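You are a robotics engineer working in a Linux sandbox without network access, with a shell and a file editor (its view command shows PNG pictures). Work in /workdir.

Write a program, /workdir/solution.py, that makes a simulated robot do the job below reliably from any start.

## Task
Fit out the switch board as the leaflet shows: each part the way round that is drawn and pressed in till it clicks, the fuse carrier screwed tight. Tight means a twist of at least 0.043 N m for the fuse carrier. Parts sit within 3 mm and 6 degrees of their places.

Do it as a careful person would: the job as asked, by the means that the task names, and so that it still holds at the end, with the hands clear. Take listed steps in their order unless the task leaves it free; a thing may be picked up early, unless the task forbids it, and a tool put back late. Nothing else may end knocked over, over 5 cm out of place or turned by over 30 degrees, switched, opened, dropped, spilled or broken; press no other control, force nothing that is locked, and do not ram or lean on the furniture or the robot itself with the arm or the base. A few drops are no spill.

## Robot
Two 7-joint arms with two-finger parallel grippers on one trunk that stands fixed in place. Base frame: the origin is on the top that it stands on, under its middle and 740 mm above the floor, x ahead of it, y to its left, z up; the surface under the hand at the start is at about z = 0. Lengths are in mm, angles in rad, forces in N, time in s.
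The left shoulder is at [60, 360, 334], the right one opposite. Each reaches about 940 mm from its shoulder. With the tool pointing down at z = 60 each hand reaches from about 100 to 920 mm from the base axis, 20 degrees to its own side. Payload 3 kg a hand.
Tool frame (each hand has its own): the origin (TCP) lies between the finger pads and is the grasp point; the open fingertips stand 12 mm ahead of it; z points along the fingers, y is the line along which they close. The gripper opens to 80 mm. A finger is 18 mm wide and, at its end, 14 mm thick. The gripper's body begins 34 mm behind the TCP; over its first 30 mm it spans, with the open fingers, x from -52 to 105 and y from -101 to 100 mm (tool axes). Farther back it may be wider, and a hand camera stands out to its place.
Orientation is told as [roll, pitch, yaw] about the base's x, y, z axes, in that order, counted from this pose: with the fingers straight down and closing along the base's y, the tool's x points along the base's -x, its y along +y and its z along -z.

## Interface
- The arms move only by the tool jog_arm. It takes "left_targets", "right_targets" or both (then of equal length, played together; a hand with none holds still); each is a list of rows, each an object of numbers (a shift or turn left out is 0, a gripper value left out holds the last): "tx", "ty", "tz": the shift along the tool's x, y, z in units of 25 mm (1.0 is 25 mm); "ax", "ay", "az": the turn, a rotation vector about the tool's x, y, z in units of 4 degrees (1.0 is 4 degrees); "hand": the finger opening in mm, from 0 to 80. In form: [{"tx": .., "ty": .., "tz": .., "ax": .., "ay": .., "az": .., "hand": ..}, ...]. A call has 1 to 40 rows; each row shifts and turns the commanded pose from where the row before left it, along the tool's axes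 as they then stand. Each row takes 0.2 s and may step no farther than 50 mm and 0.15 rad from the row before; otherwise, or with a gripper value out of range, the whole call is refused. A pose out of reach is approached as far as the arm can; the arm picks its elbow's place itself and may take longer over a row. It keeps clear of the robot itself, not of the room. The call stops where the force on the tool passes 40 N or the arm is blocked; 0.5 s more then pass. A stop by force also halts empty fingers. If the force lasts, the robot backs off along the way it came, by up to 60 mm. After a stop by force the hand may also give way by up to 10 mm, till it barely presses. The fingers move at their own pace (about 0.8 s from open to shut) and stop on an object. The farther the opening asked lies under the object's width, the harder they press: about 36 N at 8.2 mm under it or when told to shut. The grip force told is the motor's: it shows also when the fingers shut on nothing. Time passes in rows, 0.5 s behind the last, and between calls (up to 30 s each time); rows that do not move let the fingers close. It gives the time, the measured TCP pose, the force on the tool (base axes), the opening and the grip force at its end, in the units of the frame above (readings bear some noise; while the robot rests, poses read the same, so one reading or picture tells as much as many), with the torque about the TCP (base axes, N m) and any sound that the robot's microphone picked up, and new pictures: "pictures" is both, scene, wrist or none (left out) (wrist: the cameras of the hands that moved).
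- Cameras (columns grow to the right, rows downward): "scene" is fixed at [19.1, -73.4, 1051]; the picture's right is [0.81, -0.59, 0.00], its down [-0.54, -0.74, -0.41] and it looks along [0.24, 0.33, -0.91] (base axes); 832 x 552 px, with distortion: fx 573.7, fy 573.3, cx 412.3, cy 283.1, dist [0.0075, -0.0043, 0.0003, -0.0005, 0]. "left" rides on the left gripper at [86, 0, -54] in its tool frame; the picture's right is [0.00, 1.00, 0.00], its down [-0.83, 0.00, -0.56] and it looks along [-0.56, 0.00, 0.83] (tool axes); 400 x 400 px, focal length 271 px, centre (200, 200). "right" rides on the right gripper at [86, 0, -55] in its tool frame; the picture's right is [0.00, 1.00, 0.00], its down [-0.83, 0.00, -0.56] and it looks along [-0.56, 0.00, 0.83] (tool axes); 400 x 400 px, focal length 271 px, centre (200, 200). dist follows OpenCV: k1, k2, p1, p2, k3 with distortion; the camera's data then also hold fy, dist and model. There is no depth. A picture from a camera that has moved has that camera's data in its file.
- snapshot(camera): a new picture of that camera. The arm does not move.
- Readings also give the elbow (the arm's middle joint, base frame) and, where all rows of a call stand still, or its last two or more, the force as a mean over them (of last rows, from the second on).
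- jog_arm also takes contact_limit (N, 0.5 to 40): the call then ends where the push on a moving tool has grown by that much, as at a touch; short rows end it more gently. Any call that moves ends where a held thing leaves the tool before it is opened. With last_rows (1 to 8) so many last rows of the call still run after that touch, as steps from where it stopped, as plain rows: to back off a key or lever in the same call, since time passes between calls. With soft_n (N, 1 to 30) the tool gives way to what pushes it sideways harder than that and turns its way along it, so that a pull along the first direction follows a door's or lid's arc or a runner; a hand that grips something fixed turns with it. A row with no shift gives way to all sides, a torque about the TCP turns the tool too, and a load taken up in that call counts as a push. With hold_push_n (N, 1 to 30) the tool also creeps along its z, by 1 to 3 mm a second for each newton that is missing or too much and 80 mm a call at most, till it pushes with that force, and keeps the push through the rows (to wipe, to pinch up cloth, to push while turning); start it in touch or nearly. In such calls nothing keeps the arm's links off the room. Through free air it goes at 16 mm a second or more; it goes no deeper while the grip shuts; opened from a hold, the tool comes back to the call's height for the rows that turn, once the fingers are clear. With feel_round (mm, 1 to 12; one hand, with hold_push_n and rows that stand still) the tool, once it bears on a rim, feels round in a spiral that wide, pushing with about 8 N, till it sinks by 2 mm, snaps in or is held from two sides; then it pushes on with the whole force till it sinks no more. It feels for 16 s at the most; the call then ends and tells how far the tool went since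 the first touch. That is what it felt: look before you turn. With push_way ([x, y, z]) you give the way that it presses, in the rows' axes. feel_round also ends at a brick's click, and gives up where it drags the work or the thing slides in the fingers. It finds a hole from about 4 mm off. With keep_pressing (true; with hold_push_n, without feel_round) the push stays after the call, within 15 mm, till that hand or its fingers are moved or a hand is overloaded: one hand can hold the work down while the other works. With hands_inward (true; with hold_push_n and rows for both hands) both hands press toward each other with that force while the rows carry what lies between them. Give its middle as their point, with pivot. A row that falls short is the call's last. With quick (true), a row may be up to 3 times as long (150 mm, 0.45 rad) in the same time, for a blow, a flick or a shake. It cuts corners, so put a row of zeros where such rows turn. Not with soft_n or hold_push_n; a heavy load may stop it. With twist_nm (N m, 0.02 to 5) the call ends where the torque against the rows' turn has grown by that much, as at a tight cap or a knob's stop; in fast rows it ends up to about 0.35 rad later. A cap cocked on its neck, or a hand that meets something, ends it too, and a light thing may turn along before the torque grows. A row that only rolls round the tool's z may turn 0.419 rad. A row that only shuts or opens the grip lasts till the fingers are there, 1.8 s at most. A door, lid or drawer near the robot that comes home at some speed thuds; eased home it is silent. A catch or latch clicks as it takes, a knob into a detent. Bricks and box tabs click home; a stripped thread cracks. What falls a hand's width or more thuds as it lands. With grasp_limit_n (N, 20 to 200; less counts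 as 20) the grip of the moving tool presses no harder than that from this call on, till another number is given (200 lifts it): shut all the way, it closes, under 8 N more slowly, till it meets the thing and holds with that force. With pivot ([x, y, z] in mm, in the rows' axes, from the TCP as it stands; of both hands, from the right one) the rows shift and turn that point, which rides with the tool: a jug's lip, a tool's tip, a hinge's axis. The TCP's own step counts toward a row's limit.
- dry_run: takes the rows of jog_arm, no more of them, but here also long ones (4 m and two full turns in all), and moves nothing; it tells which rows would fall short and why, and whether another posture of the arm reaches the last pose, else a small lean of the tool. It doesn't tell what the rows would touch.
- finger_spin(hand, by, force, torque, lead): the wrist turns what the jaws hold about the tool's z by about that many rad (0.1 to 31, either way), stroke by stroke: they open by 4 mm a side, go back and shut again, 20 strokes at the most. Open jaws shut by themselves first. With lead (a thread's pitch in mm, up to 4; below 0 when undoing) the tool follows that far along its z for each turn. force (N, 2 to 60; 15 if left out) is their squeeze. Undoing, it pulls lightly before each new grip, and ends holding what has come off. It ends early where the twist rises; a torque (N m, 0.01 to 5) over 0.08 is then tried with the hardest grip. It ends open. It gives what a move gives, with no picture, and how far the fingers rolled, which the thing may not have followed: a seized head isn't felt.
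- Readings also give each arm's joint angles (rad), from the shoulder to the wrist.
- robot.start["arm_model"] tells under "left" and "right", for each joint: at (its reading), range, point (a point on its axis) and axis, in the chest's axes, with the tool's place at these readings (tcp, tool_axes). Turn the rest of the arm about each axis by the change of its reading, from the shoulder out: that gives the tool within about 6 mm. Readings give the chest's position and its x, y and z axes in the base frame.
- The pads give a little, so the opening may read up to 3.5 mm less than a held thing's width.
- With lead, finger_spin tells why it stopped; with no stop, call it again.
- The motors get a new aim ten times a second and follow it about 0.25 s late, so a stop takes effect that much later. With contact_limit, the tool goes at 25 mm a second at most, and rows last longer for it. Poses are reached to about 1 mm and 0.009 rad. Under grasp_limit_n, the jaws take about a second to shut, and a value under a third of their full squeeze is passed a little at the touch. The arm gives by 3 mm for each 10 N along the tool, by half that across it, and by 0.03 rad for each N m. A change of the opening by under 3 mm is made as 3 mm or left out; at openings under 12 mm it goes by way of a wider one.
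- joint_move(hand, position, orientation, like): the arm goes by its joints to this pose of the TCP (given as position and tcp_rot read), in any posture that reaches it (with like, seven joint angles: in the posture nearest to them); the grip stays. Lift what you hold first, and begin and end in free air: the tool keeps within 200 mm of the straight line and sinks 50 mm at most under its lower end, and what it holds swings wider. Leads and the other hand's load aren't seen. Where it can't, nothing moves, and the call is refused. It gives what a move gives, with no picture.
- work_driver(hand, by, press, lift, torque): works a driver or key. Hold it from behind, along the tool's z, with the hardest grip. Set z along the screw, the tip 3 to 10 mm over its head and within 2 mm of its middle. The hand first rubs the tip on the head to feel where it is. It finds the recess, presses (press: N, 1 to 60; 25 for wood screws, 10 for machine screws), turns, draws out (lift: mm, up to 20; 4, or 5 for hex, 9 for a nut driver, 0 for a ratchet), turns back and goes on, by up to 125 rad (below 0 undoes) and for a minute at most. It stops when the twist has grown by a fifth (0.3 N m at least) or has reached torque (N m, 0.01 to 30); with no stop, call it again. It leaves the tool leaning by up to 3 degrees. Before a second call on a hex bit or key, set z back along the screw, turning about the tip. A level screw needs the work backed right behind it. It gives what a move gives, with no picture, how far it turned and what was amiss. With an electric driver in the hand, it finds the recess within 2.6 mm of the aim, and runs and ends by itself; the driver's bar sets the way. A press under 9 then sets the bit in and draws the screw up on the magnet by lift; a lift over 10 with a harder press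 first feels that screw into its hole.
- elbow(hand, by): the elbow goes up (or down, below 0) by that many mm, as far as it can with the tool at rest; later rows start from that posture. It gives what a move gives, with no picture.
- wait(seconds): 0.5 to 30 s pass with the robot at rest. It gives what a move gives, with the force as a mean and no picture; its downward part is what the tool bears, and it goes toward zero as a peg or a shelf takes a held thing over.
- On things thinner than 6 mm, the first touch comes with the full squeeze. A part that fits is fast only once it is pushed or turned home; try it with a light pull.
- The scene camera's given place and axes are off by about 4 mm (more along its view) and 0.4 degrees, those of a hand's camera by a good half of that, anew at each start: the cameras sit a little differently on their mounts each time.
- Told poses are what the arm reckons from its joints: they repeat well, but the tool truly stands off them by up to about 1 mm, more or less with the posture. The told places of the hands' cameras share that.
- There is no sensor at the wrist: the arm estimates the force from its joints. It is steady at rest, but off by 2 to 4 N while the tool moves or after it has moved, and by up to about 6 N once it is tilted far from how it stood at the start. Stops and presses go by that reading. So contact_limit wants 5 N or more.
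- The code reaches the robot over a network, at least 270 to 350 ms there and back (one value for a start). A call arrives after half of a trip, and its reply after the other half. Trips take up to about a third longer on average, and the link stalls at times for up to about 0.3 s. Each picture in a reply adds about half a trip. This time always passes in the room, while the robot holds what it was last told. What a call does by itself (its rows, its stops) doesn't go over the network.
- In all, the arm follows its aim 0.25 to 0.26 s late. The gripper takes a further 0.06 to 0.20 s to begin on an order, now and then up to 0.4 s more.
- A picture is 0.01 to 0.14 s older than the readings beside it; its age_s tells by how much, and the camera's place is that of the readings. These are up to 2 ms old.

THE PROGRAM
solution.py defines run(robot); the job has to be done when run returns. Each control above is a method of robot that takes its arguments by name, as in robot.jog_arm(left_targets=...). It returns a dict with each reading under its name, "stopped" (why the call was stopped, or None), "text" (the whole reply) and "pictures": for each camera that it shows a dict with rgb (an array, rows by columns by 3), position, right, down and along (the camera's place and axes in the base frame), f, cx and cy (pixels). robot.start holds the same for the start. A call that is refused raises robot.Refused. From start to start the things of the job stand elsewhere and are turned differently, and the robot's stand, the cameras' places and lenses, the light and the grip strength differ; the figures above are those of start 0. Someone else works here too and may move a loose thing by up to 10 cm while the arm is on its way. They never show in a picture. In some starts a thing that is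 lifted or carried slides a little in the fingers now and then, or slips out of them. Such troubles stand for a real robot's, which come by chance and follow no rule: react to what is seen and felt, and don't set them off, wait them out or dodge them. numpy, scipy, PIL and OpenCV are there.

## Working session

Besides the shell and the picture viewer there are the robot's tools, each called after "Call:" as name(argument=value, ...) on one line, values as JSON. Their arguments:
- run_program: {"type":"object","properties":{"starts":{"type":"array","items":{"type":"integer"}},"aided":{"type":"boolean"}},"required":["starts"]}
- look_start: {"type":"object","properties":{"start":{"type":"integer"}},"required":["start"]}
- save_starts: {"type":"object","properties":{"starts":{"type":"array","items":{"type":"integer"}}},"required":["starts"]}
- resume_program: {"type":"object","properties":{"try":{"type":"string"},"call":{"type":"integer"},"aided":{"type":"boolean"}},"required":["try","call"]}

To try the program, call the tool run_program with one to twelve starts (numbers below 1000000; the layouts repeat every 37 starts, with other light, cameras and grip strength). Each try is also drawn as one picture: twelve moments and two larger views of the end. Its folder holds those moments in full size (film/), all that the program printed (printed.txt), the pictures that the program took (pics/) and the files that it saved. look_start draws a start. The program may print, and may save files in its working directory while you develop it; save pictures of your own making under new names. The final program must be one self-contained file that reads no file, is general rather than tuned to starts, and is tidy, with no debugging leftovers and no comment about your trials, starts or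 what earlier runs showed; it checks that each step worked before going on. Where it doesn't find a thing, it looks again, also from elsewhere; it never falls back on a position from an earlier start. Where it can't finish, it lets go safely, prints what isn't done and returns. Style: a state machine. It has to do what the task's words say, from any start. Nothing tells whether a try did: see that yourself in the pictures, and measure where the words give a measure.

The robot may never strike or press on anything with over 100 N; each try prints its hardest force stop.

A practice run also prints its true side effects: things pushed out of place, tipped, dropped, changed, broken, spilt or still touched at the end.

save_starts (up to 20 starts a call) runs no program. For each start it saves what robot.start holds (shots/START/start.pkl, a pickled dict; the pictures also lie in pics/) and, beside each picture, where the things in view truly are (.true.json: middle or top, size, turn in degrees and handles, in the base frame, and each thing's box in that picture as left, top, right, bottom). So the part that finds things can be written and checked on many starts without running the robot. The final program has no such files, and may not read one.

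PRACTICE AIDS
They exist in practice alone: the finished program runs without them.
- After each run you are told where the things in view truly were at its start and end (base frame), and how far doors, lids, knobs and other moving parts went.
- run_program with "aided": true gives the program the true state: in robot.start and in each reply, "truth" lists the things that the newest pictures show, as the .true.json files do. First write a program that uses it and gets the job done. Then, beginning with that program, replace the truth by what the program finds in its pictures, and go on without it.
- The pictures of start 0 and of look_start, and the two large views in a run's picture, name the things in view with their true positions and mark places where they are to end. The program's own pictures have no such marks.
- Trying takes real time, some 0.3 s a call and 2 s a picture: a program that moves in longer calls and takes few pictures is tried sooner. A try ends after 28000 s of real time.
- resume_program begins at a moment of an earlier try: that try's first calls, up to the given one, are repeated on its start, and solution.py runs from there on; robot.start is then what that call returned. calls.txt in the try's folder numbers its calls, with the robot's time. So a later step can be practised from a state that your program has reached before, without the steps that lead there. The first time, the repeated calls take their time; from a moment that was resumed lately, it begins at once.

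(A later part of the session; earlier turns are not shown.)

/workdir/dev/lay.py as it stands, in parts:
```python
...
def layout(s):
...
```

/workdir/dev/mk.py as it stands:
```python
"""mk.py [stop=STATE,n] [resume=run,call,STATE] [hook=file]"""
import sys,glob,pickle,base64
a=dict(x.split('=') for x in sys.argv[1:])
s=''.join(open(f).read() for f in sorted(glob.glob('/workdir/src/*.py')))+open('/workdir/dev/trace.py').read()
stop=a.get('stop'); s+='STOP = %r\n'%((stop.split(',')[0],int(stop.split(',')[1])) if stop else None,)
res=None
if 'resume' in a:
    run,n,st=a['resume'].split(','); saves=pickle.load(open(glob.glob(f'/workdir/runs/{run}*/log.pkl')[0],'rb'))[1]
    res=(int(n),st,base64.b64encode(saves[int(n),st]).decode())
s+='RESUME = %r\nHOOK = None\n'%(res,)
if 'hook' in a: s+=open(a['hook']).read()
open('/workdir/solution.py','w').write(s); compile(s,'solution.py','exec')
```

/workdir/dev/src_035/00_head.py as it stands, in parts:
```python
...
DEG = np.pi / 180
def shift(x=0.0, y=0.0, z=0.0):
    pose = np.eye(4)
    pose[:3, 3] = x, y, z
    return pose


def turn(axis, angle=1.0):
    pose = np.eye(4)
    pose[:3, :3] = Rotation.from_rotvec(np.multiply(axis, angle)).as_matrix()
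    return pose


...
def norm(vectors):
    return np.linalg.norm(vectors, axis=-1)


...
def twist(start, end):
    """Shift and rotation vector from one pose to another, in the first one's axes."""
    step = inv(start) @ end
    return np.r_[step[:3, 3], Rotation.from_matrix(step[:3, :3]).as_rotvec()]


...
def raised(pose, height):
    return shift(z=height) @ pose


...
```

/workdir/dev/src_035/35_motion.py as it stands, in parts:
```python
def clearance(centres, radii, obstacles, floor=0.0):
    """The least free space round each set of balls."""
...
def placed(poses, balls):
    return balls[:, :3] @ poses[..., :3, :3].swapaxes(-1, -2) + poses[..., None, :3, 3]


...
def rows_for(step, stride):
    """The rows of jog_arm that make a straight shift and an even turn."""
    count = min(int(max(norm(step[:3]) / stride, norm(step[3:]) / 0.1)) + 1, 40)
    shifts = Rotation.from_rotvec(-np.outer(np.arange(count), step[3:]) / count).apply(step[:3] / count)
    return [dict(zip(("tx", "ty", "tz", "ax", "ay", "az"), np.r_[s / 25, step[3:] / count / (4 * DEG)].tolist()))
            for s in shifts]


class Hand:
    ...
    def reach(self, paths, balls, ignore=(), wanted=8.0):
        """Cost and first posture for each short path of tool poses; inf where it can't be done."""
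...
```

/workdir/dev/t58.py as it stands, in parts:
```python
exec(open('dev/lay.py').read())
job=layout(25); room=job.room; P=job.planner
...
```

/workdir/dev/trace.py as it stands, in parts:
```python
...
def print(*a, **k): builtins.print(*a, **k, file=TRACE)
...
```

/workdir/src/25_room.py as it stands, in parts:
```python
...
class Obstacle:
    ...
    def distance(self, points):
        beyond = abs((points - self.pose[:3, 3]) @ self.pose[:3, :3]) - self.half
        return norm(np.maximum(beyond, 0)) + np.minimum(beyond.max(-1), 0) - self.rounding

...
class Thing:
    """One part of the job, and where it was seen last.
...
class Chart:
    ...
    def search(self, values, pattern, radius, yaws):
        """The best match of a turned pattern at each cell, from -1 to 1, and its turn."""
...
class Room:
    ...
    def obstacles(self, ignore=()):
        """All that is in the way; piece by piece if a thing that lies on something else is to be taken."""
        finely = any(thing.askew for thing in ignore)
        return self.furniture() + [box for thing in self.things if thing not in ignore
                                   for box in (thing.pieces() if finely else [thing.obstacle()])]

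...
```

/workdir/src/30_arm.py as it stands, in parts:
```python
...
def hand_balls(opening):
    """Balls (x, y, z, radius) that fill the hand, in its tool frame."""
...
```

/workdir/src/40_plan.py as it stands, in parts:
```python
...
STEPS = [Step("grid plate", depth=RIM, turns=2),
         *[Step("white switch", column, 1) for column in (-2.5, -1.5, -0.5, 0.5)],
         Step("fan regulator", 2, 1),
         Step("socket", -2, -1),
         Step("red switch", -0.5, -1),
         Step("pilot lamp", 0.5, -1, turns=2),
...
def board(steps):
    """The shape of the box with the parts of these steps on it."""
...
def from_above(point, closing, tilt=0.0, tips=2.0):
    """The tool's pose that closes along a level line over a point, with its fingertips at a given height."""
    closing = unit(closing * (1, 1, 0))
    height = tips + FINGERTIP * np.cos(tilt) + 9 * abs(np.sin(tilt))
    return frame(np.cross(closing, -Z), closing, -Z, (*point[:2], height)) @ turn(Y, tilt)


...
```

```bash
cd /workdir; python3 dev/show.py 041_start25 | tail -22 | cut -c1-220; echo; python3 dev/show.py 041_start62 | tail -30 | cut -c1-220; grep -v '^END' runs/041_start*/printed.txt | cut -c1-200 | head
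```

```text
== 041_start25
  Ri Su Fe In Ve:plat Fe Ha In Ve:swit Fe Ha
#99  #99 joint_move stopped (left hand): the held thing left the tool; the commanded pose is now the measured {'heard': 'thud'} F [-3.3, -0.2, -2.7] w 0.0
#99 HAND_OVER: the white switch slipped out of the fingers
  Re Lo
#99 CHOOSE: no white switch is in sight
  Re Su Fe Ha In Ve:swit Fe Ha In Ve:swit Fe Se Fe Ha In Ve:swit Fe In Ve:regu Fe In Ve:sock Fe Se Fe Ha In In Ve:swit Fe Se Fe Ha In Ve:lamp Fe Ha In Ve:hold Fe Se Fe Ha In Ve:port Fe
#573  #573 jog_arm None {'right hand out of reach, approached as far as the arm can': "row 5 (row 5: the arm would meet the robot's body; short by 4.0 mm and 0.0 rad)"} F [-1.
  Se Fe Ha In Sc Ve:carr Fe Se Fe In Ve:knob Fi
#671 END #673 1375s fitted 13 cpu 88

== 041_start62
  Ri Su Fe
#31  #31 follow grid plate False [0.02 0.02 0.03 0.08 0.05 0.06] [0. 0. 0.] 0.0 []
#31 FETCH: the grid plate is not where it was
  Re Lo
#39  #39 follow grid plate False [0.05 0.05 0.05 0.12 0.05 0.06] [0. 0. 0.] 0.0 []
  Fe In Ve:plat Fe Ha In Ve:swit Fe Ha In Ve:swit Fe Ha In Ve:swit Fe Ha In Ve:swit Fe Fe In Ve:regu Fe In Ve:sock Fe Se Fe Ha In Ve:swit Fe Se Fe Ha In Ve:lamp Fe Ha In Ve:hold Fe Se Fe Ha In Ve:port Fe Se Fe Ha In Sc V
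#579 FETCH: the fingers met 0 mm where the knob has 28
  Re Lo
#583 CHOOSE: neither hand can bring the knob to its seat
  Re Lo
#589 CHOOSE: neither hand can bring the knob to its seat
  Re Lo
#596 CHOOSE: neither hand can bring the knob to its seat
  Re Lo
#603 CHOOSE: neither hand can bring the knob to its seat
  Re Su
#634  #634 follow board False [0.5 0.5 0.27 0.28 0.28 0.27] [0. 0. 0.] 0.0 
#634 CHOOSE: neither hand can bring the knob to its seat
  Re Lo
#634 CHOOSE: neither hand can bring the knob to its seat
  Re Lo
#643 CHOOSE: neither hand can bring the knob to its seat
  Re Lo
#650 CHOOSE: neither hand can bring the knob to its seat
  Re Lo
#657 CHOOSE: neither hand can bring the knob to its seat
  Re Su Fe Se Fe In Ve:knob Fi
#727 END #729 1516s fitted 13 cpu 170
```

View /workdir/runs/041_start25/film.png

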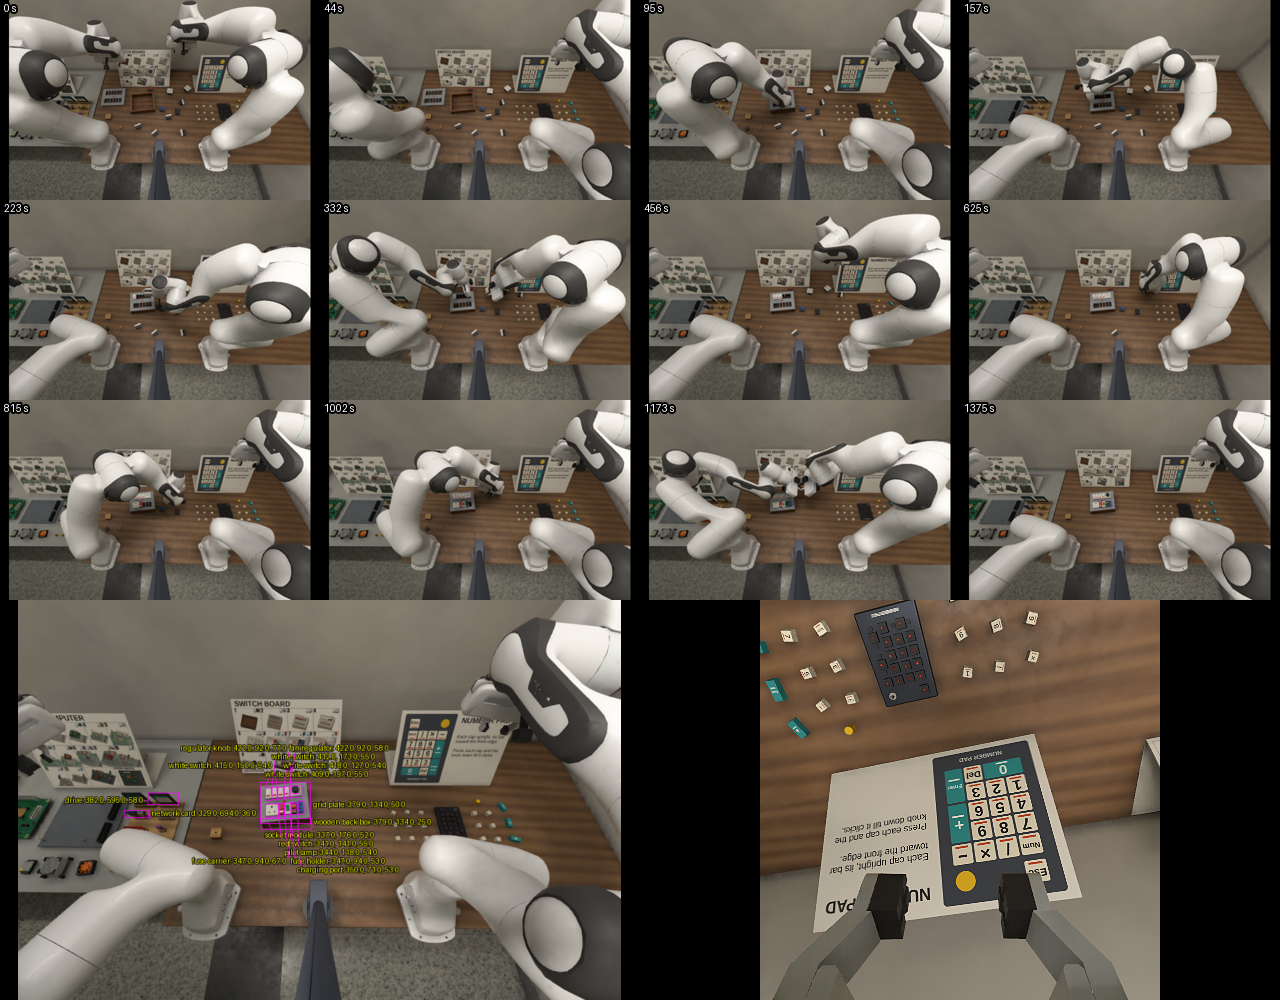

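```bash
cd /workdir && python3 dev/show.py 041_start62 570 585 -v | cut -c1-260; python3 dev/show.py 041_start62 684 702 -v | cut -c1-260;  python3 dev/show.py 041_start25 630 650 -v | cut -c1-260
```

```text
== 041_start62
 #570 finger_spin the twist at the wrist rose to the torque asked for {'fingers rolled': 0.035, 'strokes': 2} F [-0.1, -0.6, 0.0] w 25.1
#572 1159s VERIFY fuse carrier
 #573 follow board True [0.6 0.6 0.29 0.3 0.29 0.28] [-0.02 -1.15 -0.11] 0.4 
 seen 0.70 [ 0.11 0.68 -1.32 -0. -0. -0. ] True
 way 35.9 knob [170. 381. 7.] right SET_DOWN tilt 38 w 28.0 cpu 3.7
#573 1159s FETCH knob
 #577 follow knob True [ 0.84 -0.87 0.86] [-0.08 -2.3 0.02] 2.1 
 #579 follow knob True [ 0.74 -0.85 0.74] [ 1. -0.57 0.15] 1.6 
FETCH: the fingers met 0 mm where the knob has 28
#582 1181s RECOVER knob
#583 1182s LOOK_AROUND knob
 things board 379,132; fuse stand 263,385; knob 159,384 clutter 10
CHOOSE: neither hand can bring the knob to its seat
== 041_start62
#686 1416s FETCH knob
 #691 follow knob True [ 0.81 -0.81 0.81] [-2.52 -1.82 0.15] 3.5 
 #693 follow knob True [ 0.54 -0.87 0.64] [-0.24 -0.23 -0. ] 2.4 
#696 1456s SET_DOWN knob
 #699 grip [0.74] [ 0.7 -0.02 -0.27] [-0. -0.04 -0.01]
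 #701 jog_arm stopped in row 4 (left hand): the force on the tool changed by as much as was asked; the c {} F [2.6, -2.1, -0.3] w 26.5
 way 0.2 knob [271. -42. 8.] left INSERT tilt 0 w 27.0 cpu 0.9
== 041_start25
#630 1286s VERIFY fuse carrier
 #631 follow board True [0.77] [-0.02 -0.21 -0.12] 0.2 
 seen 0.81 [ 0.31 -0.14 -1.76 0. 0. 0. ] True
 way 36.1 knob [169. 379. 8.] right SET_DOWN tilt 38 w 28.0 cpu 3.7
#631 1286s FETCH knob
 #635 follow knob True [ 0.71 -0.9 0.69] [-1.62 0.99 0.13] 1.8 
 #637 follow knob True [ 0.52 -0.91 0.65] [-0.22 0.03 0.25] 9.6 
#640 1306s SET_DOWN knob
 #643 grip [0.84] [ 3.5 -0.13 -5.08] [ 0.16 0.05 -0.14]
 #645 jog_arm stopped in row 4 (right hand): the force on the tool changed by as much as was asked; the {} F [-3.2, 1.6, 1.2] w 26.1
 way 0.3 knob [386. -96. 8.] left INSERT tilt 0 w 27.0 cpu 0.9
#647 1324s FETCH knob
```

```bash
cd /workdir; grep -n -A4 '"fuse stand"\|"knob"' src/10_parts.py | head -40; cat > dev/t59.py <<'E'
exec(open('dev/lay.py').read())
job=layout(25); room=job.room; P=job.planner
knob=Thing('knob',shift(170,379,0)); stand=next(t for t in room.things if t.kind=='fuse stand')
room.done=12; room.base.kind='board'; room.base.shape=board(STEPS[:12]); room.things=[room.base,stand,knob]
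rng=np.random.default_rng(0)
N=150000
yaw=rng.uniform(0,360,N); off=rng.uniform(-10,10,N); tips=rng.uniform(2,11,N); tilt=rng.uniform(-42,62,N); roll=rng.uniform(-15,15,N)*(rng.random(N)<.6)
T=[]
for y,o,p,t,r in zip(yaw,off,tips,tilt,roll):
    closing,beside=turn(Z,y*DEG)[:3,:2].T
    T.append(raised(from_above(knob.middle+beside*o,closing,t*DEG,p)@turn(X,r*DEG),35*abs(np.sin(r*DEG))*0))
T=np.array(T)
# overlap: depth of pad below the knob's top on the centre line, worse finger
pad=np.array([(x,0,z) for x in np.linspace(-9,9,19) for z in np.linspace(-6,12,19)])
q=[]
for s in (-1,1):
    W=(pad+(0,s*13.5,0))@T[:,:3,:3].swapaxes(1,2)+T[:,None,:3,3]
    b=np.cross(T[:,:3,1],Z); b/=norm(b)[:,None]
    u=((W-knob.middle)*b[:,None]).sum(-1)
    q.append(np.where(abs(u)<1,15-W[...,2],-9).max(1))
q=np.min(q,0)
balls=hand_balls(40); obs=room.obstacles([knob])
idx=np.flatnonzero(q>1)
free=np.concatenate([np.minimum(clearance(placed(T[i],balls),balls[:,3],obs,floor=-100),(placed(T[i],balls)[...,2]-balls[:,3]).min(1)+1) for i in np.array_split(idx,100)])
ok=idx[free>1]; fr=dict(zip(idx,free)); print(len(idx),len(ok))
paths=np.stack([T[ok]@shift(z=-70),T[ok]@shift(z=-23),T[ok]],1)
C=np.array([np.concatenate([h.reach(p,balls,[knob])[0] for p in np.array_split(paths,10)]) for h in job.hands]).T
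print('hand-only best')
for k in np.argsort(-q[ok])[:8]: i=ok[k]; print('  yaw %.0f off %.1f tips %.1f tilt %.0f roll %.0f q %.1f free %.1f'%(yaw[i],off[i],tips[i],tilt[i],roll[i],q[i],fr[i]),C[k])
for name,m in (('level',roll[ok]==0),('any',np.ones(len(ok),bool))):
  print(name)
  for k in np.argsort(-q[ok]*np.isfinite(C.min(1))*m)[:10]: i=ok[k]; print('  yaw %.0f off %.1f tips %.1f tilt %.0f roll %.0f q %.1f free %.1f'%(yaw[i],off[i],tips[i],tilt[i],roll[i],q[i],fr[i]),C[k])
E
timeout 570 python3 dev/t59.py
```

```text
141:    "knob": Shape([(disc(27.2, 0, 15, sides=20), "dark")]),
142:    "fuse stand": Shape([(block(40, 40, 0, 24), "tan"), (disc(6, 24, 24 + PRINT), "dark")]),
143-}
144-
145-
146-OPEN, FINGERTIP = 80.0, 12.0bash:  7400 Killed                     timeout 570 python3 dev/t59.py
```

```bash
cd /workdir && free -m | head -2; sed -i 's/N=150000/N=40000/; s/np.linspace(-9,9,19) for z in np.linspace(-6,12,19)/np.linspace(-9,9,13) for z in np.linspace(-6,12,13)/; s/np.array_split(paths,10)/np.array_split(paths,len(paths)\/\/100+1)/' dev/t59.py && timeout 570 python3 dev/t59.py
```

```text
               total        used        free      shared  buff/cache   available
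Mem:            3984         230        3854          13          47        3754
31409 6
hand-only best
  yaw 303 off 9.2 tips 2.9 tilt -35 roll 8 q 3.6 free 2.3 [inf inf]
  yaw 251 off 8.8 tips 5.3 tilt -36 roll -4 q 2.9 free 1.2 [2.45  inf]
  yaw 252 off 6.3 tips 6.7 tilt -38 roll -5 q 2.8 free 1.2 [2.32  inf]
  yaw 296 off 4.2 tips 9.3 tilt -39 roll 1 q 2.6 free 1.1 [inf inf]
  yaw 292 off 9.7 tips 5.9 tilt -35 roll -0 q 2.3 free 2.3 [inf inf]
  yaw 301 off 9.5 tips 5.7 tilt -37 roll -0 q 2.1 free 2.7 [inf inf]
level
  yaw 303 off 9.2 tips 2.9 tilt -35 roll 8 q 3.6 free 2.3 [inf inf]
  yaw 301 off 9.5 tips 5.7 tilt -37 roll -0 q 2.1 free 2.7 [inf inf]
  yaw 296 off 4.2 tips 9.3 tilt -39 roll 1 q 2.6 free 1.1 [inf inf]
  yaw 252 off 6.3 tips 6.7 tilt -38 roll -5 q 2.8 free 1.2 [2.32  inf]
  yaw 251 off 8.8 tips 5.3 tilt -36 roll -4 q 2.9 free 1.2 [2.45  inf]
  yaw 292 off 9.7 tips 5.9 tilt -35 roll -0 q 2.3 free 2.3 [inf inf]
any
  yaw 251 off 8.8 tips 5.3 tilt -36 roll -4 q 2.9 free 1.2 [2.45  inf]
  yaw 252 off 6.3 tips 6.7 tilt -38 roll -5 q 2.8 free 1.2 [2.32  inf]
  yaw 301 off 9.5 tips 5.7 tilt -37 roll -0 q 2.1 free 2.7 [inf inf]
  yaw 303 off 9.2 tips 2.9 tilt -35 roll 8 q 3.6 free 2.3 [inf inf]
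  yaw 296 off 4.2 tips 9.3 tilt -39 roll 1 q 2.6 free 1.1 [inf inf]
  yaw 292 off 9.7 tips 5.9 tilt -35 roll -0 q 2.3 free 2.3 [inf inf]
```

```bash
cd /workdir && cat > dev/t60.py <<'E'
exec(open('dev/lay.py').read())
job=layout(25); room=job.room; P=job.planner
knob=Thing('knob',shift(170,379,0)); stand=next(t for t in room.things if t.kind=='fuse stand')
room.done=12; room.base.kind='board'; room.base.shape=board(STEPS[:12]); room.things=[room.base,stand,knob]
print([h.arm.shoulder for h in job.hands], stand.middle)
balls=hand_balls(42); obs=room.obstacles([knob])
for yaw in (280,265):
  for tilt in (-16,-24,-28,-31,-35):
    closing,beside=turn(Z,yaw*DEG)[:3,:2].T
    T=from_above(knob.middle+beside*3,closing,tilt*DEG,7)
    c=placed(T,balls); out=[]
    for k,o in enumerate(obs):
        d=o.distance(c)-balls[:,3]
        if d.min()<4: out.append('obs%d %.1f ball %s'%(k,d.min(),balls[d.argmin()].round()))
    print(yaw,tilt,T[:3,3].round(),out)
E
python3 dev/t60.py
```

```text
[array([  60. , -360.1,  334.1]), array([ 60. , 359.9, 334.1])] [263.   385.    12.05]
280 -16 [173. 380.  21.] ['obs6 -24.0 ball [-39.  -7. -53.  15.]']
280 -24 [173. 380.  22.] ['obs6 -15.2 ball [-39.  -7. -53.  15.]']
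280 -28 [173. 380.  22.] ['obs6 -10.7 ball [-39.  -7. -53.  15.]', 'obs16 -3.6 ball [ 97.  -6. -60.   9.]']
280 -31 [173. 380.  22.] ['obs6 -7.3 ball [-39.  -7. -53.  15.]', 'obs16 -7.5 ball [ 97.  -6. -60.   9.]']
280 -35 [173. 380.  22.] ['obs6 -2.7 ball [-39.  -7. -53.  15.]', 'obs16 -7.7 ball [ 97.  -6. -60.   9.]']
265 -16 [173. 379.  21.] ['obs6 -25.3 ball [-39.   7. -53.  15.]']
265 -24 [173. 379.  22.] ['obs6 -16.8 ball [-39.   7. -53.  15.]']
265 -28 [173. 379.  22.] ['obs6 -12.4 ball [-39.   7. -53.  15.]', 'obs16 -2.5 ball [ 97.   6. -60.   9.]']
265 -31 [173. 379.  22.] ['obs6 -9.0 ball [-39.   7. -53.  15.]', 'obs16 -5.0 ball [ 97.   6. -60.   9.]']
265 -35 [173. 379.  22.] ['obs6 -4.5 ball [-39.   7. -53.  15.]', 'obs16 -6.3 ball [ 87.  -6. -67.   9.]']
```

```bash
cd /workdir && ls -t dev | head -20; tail -32 dev/trace.py; f=$(ls -t dev/h*.py | head -1); echo $f; cat $f; sed -n 628,640p runs/041_start25/calls.txt | cut -c1-150; python3 dev/show.py 041_start25 566 576 -v | cut -c1-300
```

```text
t60.py
t59.py
t58.py
t57.py
t56.py
t51.py
h8.py
t55.py
h7.py
t54.py
t53.py
trace.py
h6.py
t52.py
t50.py
t49.py
t48.py
final_036.py
src_035
t47.py
                try: out = fn(self)
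                except Setback: raise
                except Exception: print('CRASH', traceback.format_exc()[-700:]); raise
                if st is State.CHOOSE and out is State.FETCH:
                    w = self.way; print('   way %.1f' % w.cost, w.thing.kind, w.thing.middle.round(), w.hand.name, w.purpose.name, 'tilt %.0f' % (np.arccos(min(1, -(w.thing.pose @ inv(w.grip))[2, 2])) / DEG), 'w', w.width, 'cpu %.1f' % (time.process_time() - c))
                if st is State.HAND_OVER: print('   fits', np.array(FITS[n0:]))
                if st in (State.SURVEY, State.LOOK_AROUND):
                    print('   things', '; '.join('%s%s %d,%d%s' % (t.kind, '!' if t.sure else '', *t.middle[:2], ' ASKEW z%.0f' % t.middle[2] if t.askew else '') for t in self.room.things), 'clutter', len(self.room.clutter))
                return out
            return go
        setattr(Job, st.name.lower(), wrap(getattr(Job, st.name.lower())))
FITS, VERBOSE = [], True
def Job_fresh(job, R): return [Hand(h.name, h.arm, R, h.readings, job.room).parked for h in job.hands]
def run(robot):
    R = _R(robot)
    if RESUME:
        R.n, first, blob = RESUME
        job = loads(base64.b64decode(blob), R); job.hands[0].readings.update(robot.start)
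        for h, f in zip(job.hands, Job_fresh(job, R)): h.parked = f
    else:
        job, first = Job(R), 'RISE'
    install(job, R)
    if first != 'RISE': Job.rise = lambda self: State[first]
    try:
        HOOK(job, R) if HOOK else job.work()
    except Exception:
        traceback.print_exc(); print(traceback.format_exc()[-900:])
    finally:
        R.saves[R.n, 'LAST'] = dumps(job)
        pickle.dump((R.looks, R.saves), open('log.pkl', 'wb'))
        print('END #%d %.0fs fitted %d cpu %.0f' % (R.n, R.clock, job.room.done, time.process_time()))
        open('trace.txt', 'w').write(TRACE.getvalue()); builtins.print(TRACE.getvalue().splitlines()[-1])
dev/h8.py
def HOOK(job,R):
    job.rise(); job.survey()
    room=job.room; room.neighbour=Obstacle.between((0,room.edge,0),(725,2000,115))
    cell=10; xs,ys=np.arange(150,480,cell),np.arange(-340,400,cell)
    pts=np.stack(np.broadcast_arrays(xs[:,None],ys,10.0),-1).reshape(-1,3)
    spare=np.min([o.distance(pts) for o in room.obstacles()],0)
    pts=pts[np.argsort(-spare)[:300:3]]
    for tilt in (0,50,55,60,65,-40):
        balls=hand_balls(20); cands=[]
        for p in pts:
            for yaw in range(0,360,30):
                T=from_above(p,turn(Z,yaw*DEG)[:3,0],tilt*DEG,0)
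                low=(placed(T[None],balls)[0][:,2]-balls[:,3]).min()
                cands.append([raised(T,70-low),raised(T,1-low)])
        cands=np.array(cands)
        fr=clearance(placed(raised(cands[:,1],-5),balls),balls[:,3],room.obstacles(),floor=-100)
        cands=cands[np.argsort(-fr)[:80]]; fr=-np.sort(-fr)
        opts=[(c[i]-fr[i]/10,i,h,q[i]) for h in job.hands for c,q in [h.reach(cands,balls)] for i in [(c-fr[:80]/10).argmin()]]
        c,i,h,q=min(opts,key=lambda o:o[0])
        if not np.isfinite(c): print('no',tilt); continue
        job.go(h,q,cands[i,0]); h.set_fingers(20); h.slide(raised(cands[i,1],16),5,contact_limit=7)
        h.slide(raised(h.pose,-30),0.8,contact_limit=6)
        P=h.pose; print('tilt',tilt,h.name,P[:3,3],'spare %.0f'%fr[i],'model first touch z %.1f'%(cands[i,1][2,3]-1),'tips would be %.1f'%(P[2,3]-from_above(P[:3,3],X,tilt*DEG,0)[2,3]),'F',h.reading('force'),'M',h.reading('wrist_torque'))
        h.slide(cands[i,0]); h.set_fingers(80)
    for x in job.hands: x.park()
628 1282.5 s finger_spin
629 1284.0 s jog_arm
630 1286.0 s jog_arm
631 1286.5 s snapshot
632 1292.4 s joint_move
633 1295.5 s joint_move
634 1297.1 s jog_arm
635 1297.5 s snapshot
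636 1300.6 s jog_arm
637 1300.9 s snapshot
638 1303.0 s jog_arm
639 1304.5 s jog_arm
640 1306.4 s jog_arm
== 041_start25
 #570 follow fuse carrier True [ 0.55 -0.76 0.58] [-0.63 1.63 -0.03] 1.9 
 #572 follow fuse carrier True [ 0.54 -0.71 0.54] [ 0.75 -0.15 0.02] 1.2 
 #573 jog_arm None {'right hand out of reach, approached as far as the arm can': "row 5 (row 5: the arm would meet the robot's body; short by 4.0 mm and 0.0 rad)"} F [-1.4, -1.1, 0.7] w 30.0
#576 1118s SET_DOWN fuse carrier
```

```bash
cd /workdir && cat > dev/h9.py <<'E'
def HOOK(job,R):
    h=job.hands[0]; k=np.array([170,379,7.5]); first=True
    for yaw in (280,265,295):
      for tips in (2,7):
        out=[]
        for tilt in (-12,-16,-20,-24,-28,-31,-35):
            closing,beside=turn(Z,yaw*DEG)[:3,:2].T
            far=from_above(k+beside*45,closing,tilt*DEG,tips); T=from_above(k+beside*-15,closing,tilt*DEG,tips)
            r1=rows_for(twist(h.pose,far),30); r2=rows_for(twist(far,T),2.01)
            rep=R.dry_run(right_targets=r1+r2)
            if first: print(rep['text'][:900]); first=False
            import re
            m=re.search(r'row (\d+)',rep['text'])
            if m:
                n=int(m.group(1))-len(r1); off=45-60*n/len(r2); W=from_above(k+beside*off,closing,tilt*DEG,tips); b=hand_balls(h.opening)
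                d=job.room.body[6].distance(placed(W,b))-b[:,3]; d2=np.where(b[:,0]<-30,99,d)
                out.append('%d: off %.0f model %.0f w/o block %.0f %s'%(tilt,off,d.min(),d2.min(),'' if 'body' in rep['text'] else rep['text'][:150]))
            else: out.append('%d: ok'%tilt)
        print(yaw,tips,' | '.join(out))
E
python3 - <<'E'
import pickle,glob
s=pickle.load(open(glob.glob('/workdir/runs/041_start25/log.pkl')[0],'rb'))[1]
print([k for k in s if 620<k[0]<650])
E
python3 dev/mk.py resume=041_start25,631,FETCH hook=dev/h9.py; sed -n 1,40p dev/trace.py | cut -c1-200
```

```text
[(623, 'SCREW'), (630, 'VERIFY'), (631, 'CHOOSE'), (631, 'FETCH'), (640, 'CHOOSE'), (640, 'SET_DOWN'), (647, 'CHOOSE'), (647, 'FETCH')]


# ---- development tracing ----
import pickle, io, base64, zlib, time, traceback
np.set_printoptions(suppress=True, linewidth=200, precision=2)
G = globals()
class _P(pickle.Pickler):
    def persistent_id(s, o):
        if isinstance(o, _R): return 'robot'
        if isinstance(o, State): return 'state ' + o.name
        if isinstance(o, type) and G.get(o.__name__) is o: return 'cls ' + o.__name__
        if isinstance(o, Shape):
            for k, v in SHAPES.items():
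                if v is o: return 'shape ' + k
        if isinstance(o, dict) and 'rgb' in o: return 'none'
class _U(pickle.Unpickler):
    robot = None
    def persistent_load(s, p):
        a, _, b = p.partition(' ')
        return {'robot': lambda: s.robot, 'state': lambda: State[b], 'cls': lambda: G[b], 'shape': lambda: SHAPES[b], 'none': lambda: None}[a]()
def dumps(o):
    f = io.BytesIO(); _P(f).dump(o); return zlib.compress(f.getvalue())
def loads(b, robot=None):
    u = _U(io.BytesIO(zlib.decompress(b))); u.robot = robot; return u.load()
class _R:
    def __init__(s, robot): s.r, s.n, s.start, s.Refused, s.truth, s.state, s.looks, s.saves, s.clock = robot, 0, robot.start, robot.Refused, None, '', [], {}, 0
    def __getattr__(s, name):
        def call(**kw):
            r = getattr(s.r, name)(**kw)
            s.n += 1
            s.truth = r.get('truth'); s.clock = r.get('clock', s.clock)
            if name == 'joint_move' and abs(np.array(r[kw['hand'] + '_joint angles']) - kw['like']).max() > 0.25: print('   #%d POSTURE' % s.n, np.array(kw['like']), r[kw['hand'] + '_joint angles'])
            if name != 'snapshot':
                odd = {k: v for k, v in r.items() if 'joints allow' not in k and not k.startswith('stopped') and k not in ('text', 'stops so far', 'head pan, tilt', 'pictures', 'truth', 'clock', 'stop
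                if odd or r.get('stopped') or 'hold_push_n' in kw or name not in ('jog_arm', 'joint_move'):
                    h = kw.get('hand') or ('left' if 'left_targets' in kw else 'right')
                    print('   #%d' % s.n, name, str(r.get('stopped'))[:90], odd, 'F', r.get(h + '_force'), 'w', r.get(h + '_gripper_width'))
            return r
        return call
import builtins
```

Call:
resume_program(try="runs/041_start25", call=635, aided=true)

```text
start 25: the program ran to its end; ended at 1243 s after 42 calls; force stops 0; side effects: none; picture: runs/042_start25/film.png
truly, at the start (base frame, mm): wooden back box middle [378.0, 133.0, 25.0], turned -83.0 degrees; grid plate middle [440.0, 379.0, 8.0], turned -87.0 degrees; white switch middle [389.0, -179.0, 11.0], turned 99.0 degrees; white switch middle [265.0, -70.0, 11.0], turned -169.0 degrees; white switch middle [144.0, -167.0, 11.0], turned -86.0 degrees; white switch middle [190.0, 155.0, 11.0], turned -159.0 degrees; fan regulator middle [491.0, -86.0, 22.0], turned 172.0 degrees; socket module middle [518.0, -236.0, 16.0], turned 131.0 degrees; red switch middle [513.0, 79.0, 11.0], turned -176.0 degrees; pilot lamp middle [141.0, 31.0, 11.0], turned -140.0 degrees; fuse holder middle [308.0, -139.0, 11.0], turned -92.0 degrees; charging port middle [326.0, -21.0, 11.0], turned 167.0 degrees; fuse carrier middle [180.0, 286.0, 8.0], turned 136.0 degrees; leaflet middle [645.0, 124.0, 133.0], turned -90.0 degrees; drive middle [382.0, 595.0, 58.0], turned -180.0 degrees; fuse stand middle [263.0, 385.0, 12.0], turned -90.0 degrees
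truly, at the end (base frame, mm): grid plate middle [497.0, -187.0, 64.0], turned 10.0 degrees; white switch middle [360.0, -150.0, 11.0], turned 83.0 degrees; fan regulator middle [492.0, -80.0, 23.0], turned -171.0 degrees; red switch middle [384.0, 3.0, 11.0], turned 43.0 degrees; pilot lamp middle [352.0, -99.0, 11.0], turned 0.0 degrees; fuse holder middle [308.0, -139.0, 11.0], turned -92.0 degrees; regulator knob middle [170.0, 379.0, 8.0], turned 28.0 degrees; fuse stand middle [263.0, 385.0, 12.0], turned -90.0 degrees; wireless adaptor middle [276.0, 595.0, 28.0], turned -90.0 degrees; thumb nut middle [123.0, 591.0, 9.0], turned 90.0 degrees; power module middle [329.0, 595.0, 30.0], turned -180.0 degrees; drive middle [382.0, 595.0, 58.0], turned -180.0 degrees; card holder middle [303.0, 645.0, 14.0], turned -90.0 degrees; memory stick middle [276.0, 695.0, 24.0], turned -90.0 degrees; network card middle [329.0, 694.0, 36.0], turned 180.0 degrees; drive middle [382.0, 695.0, 58.0], turned -180.0 degrees
END #673 0s fitted 12 cpu 1
```

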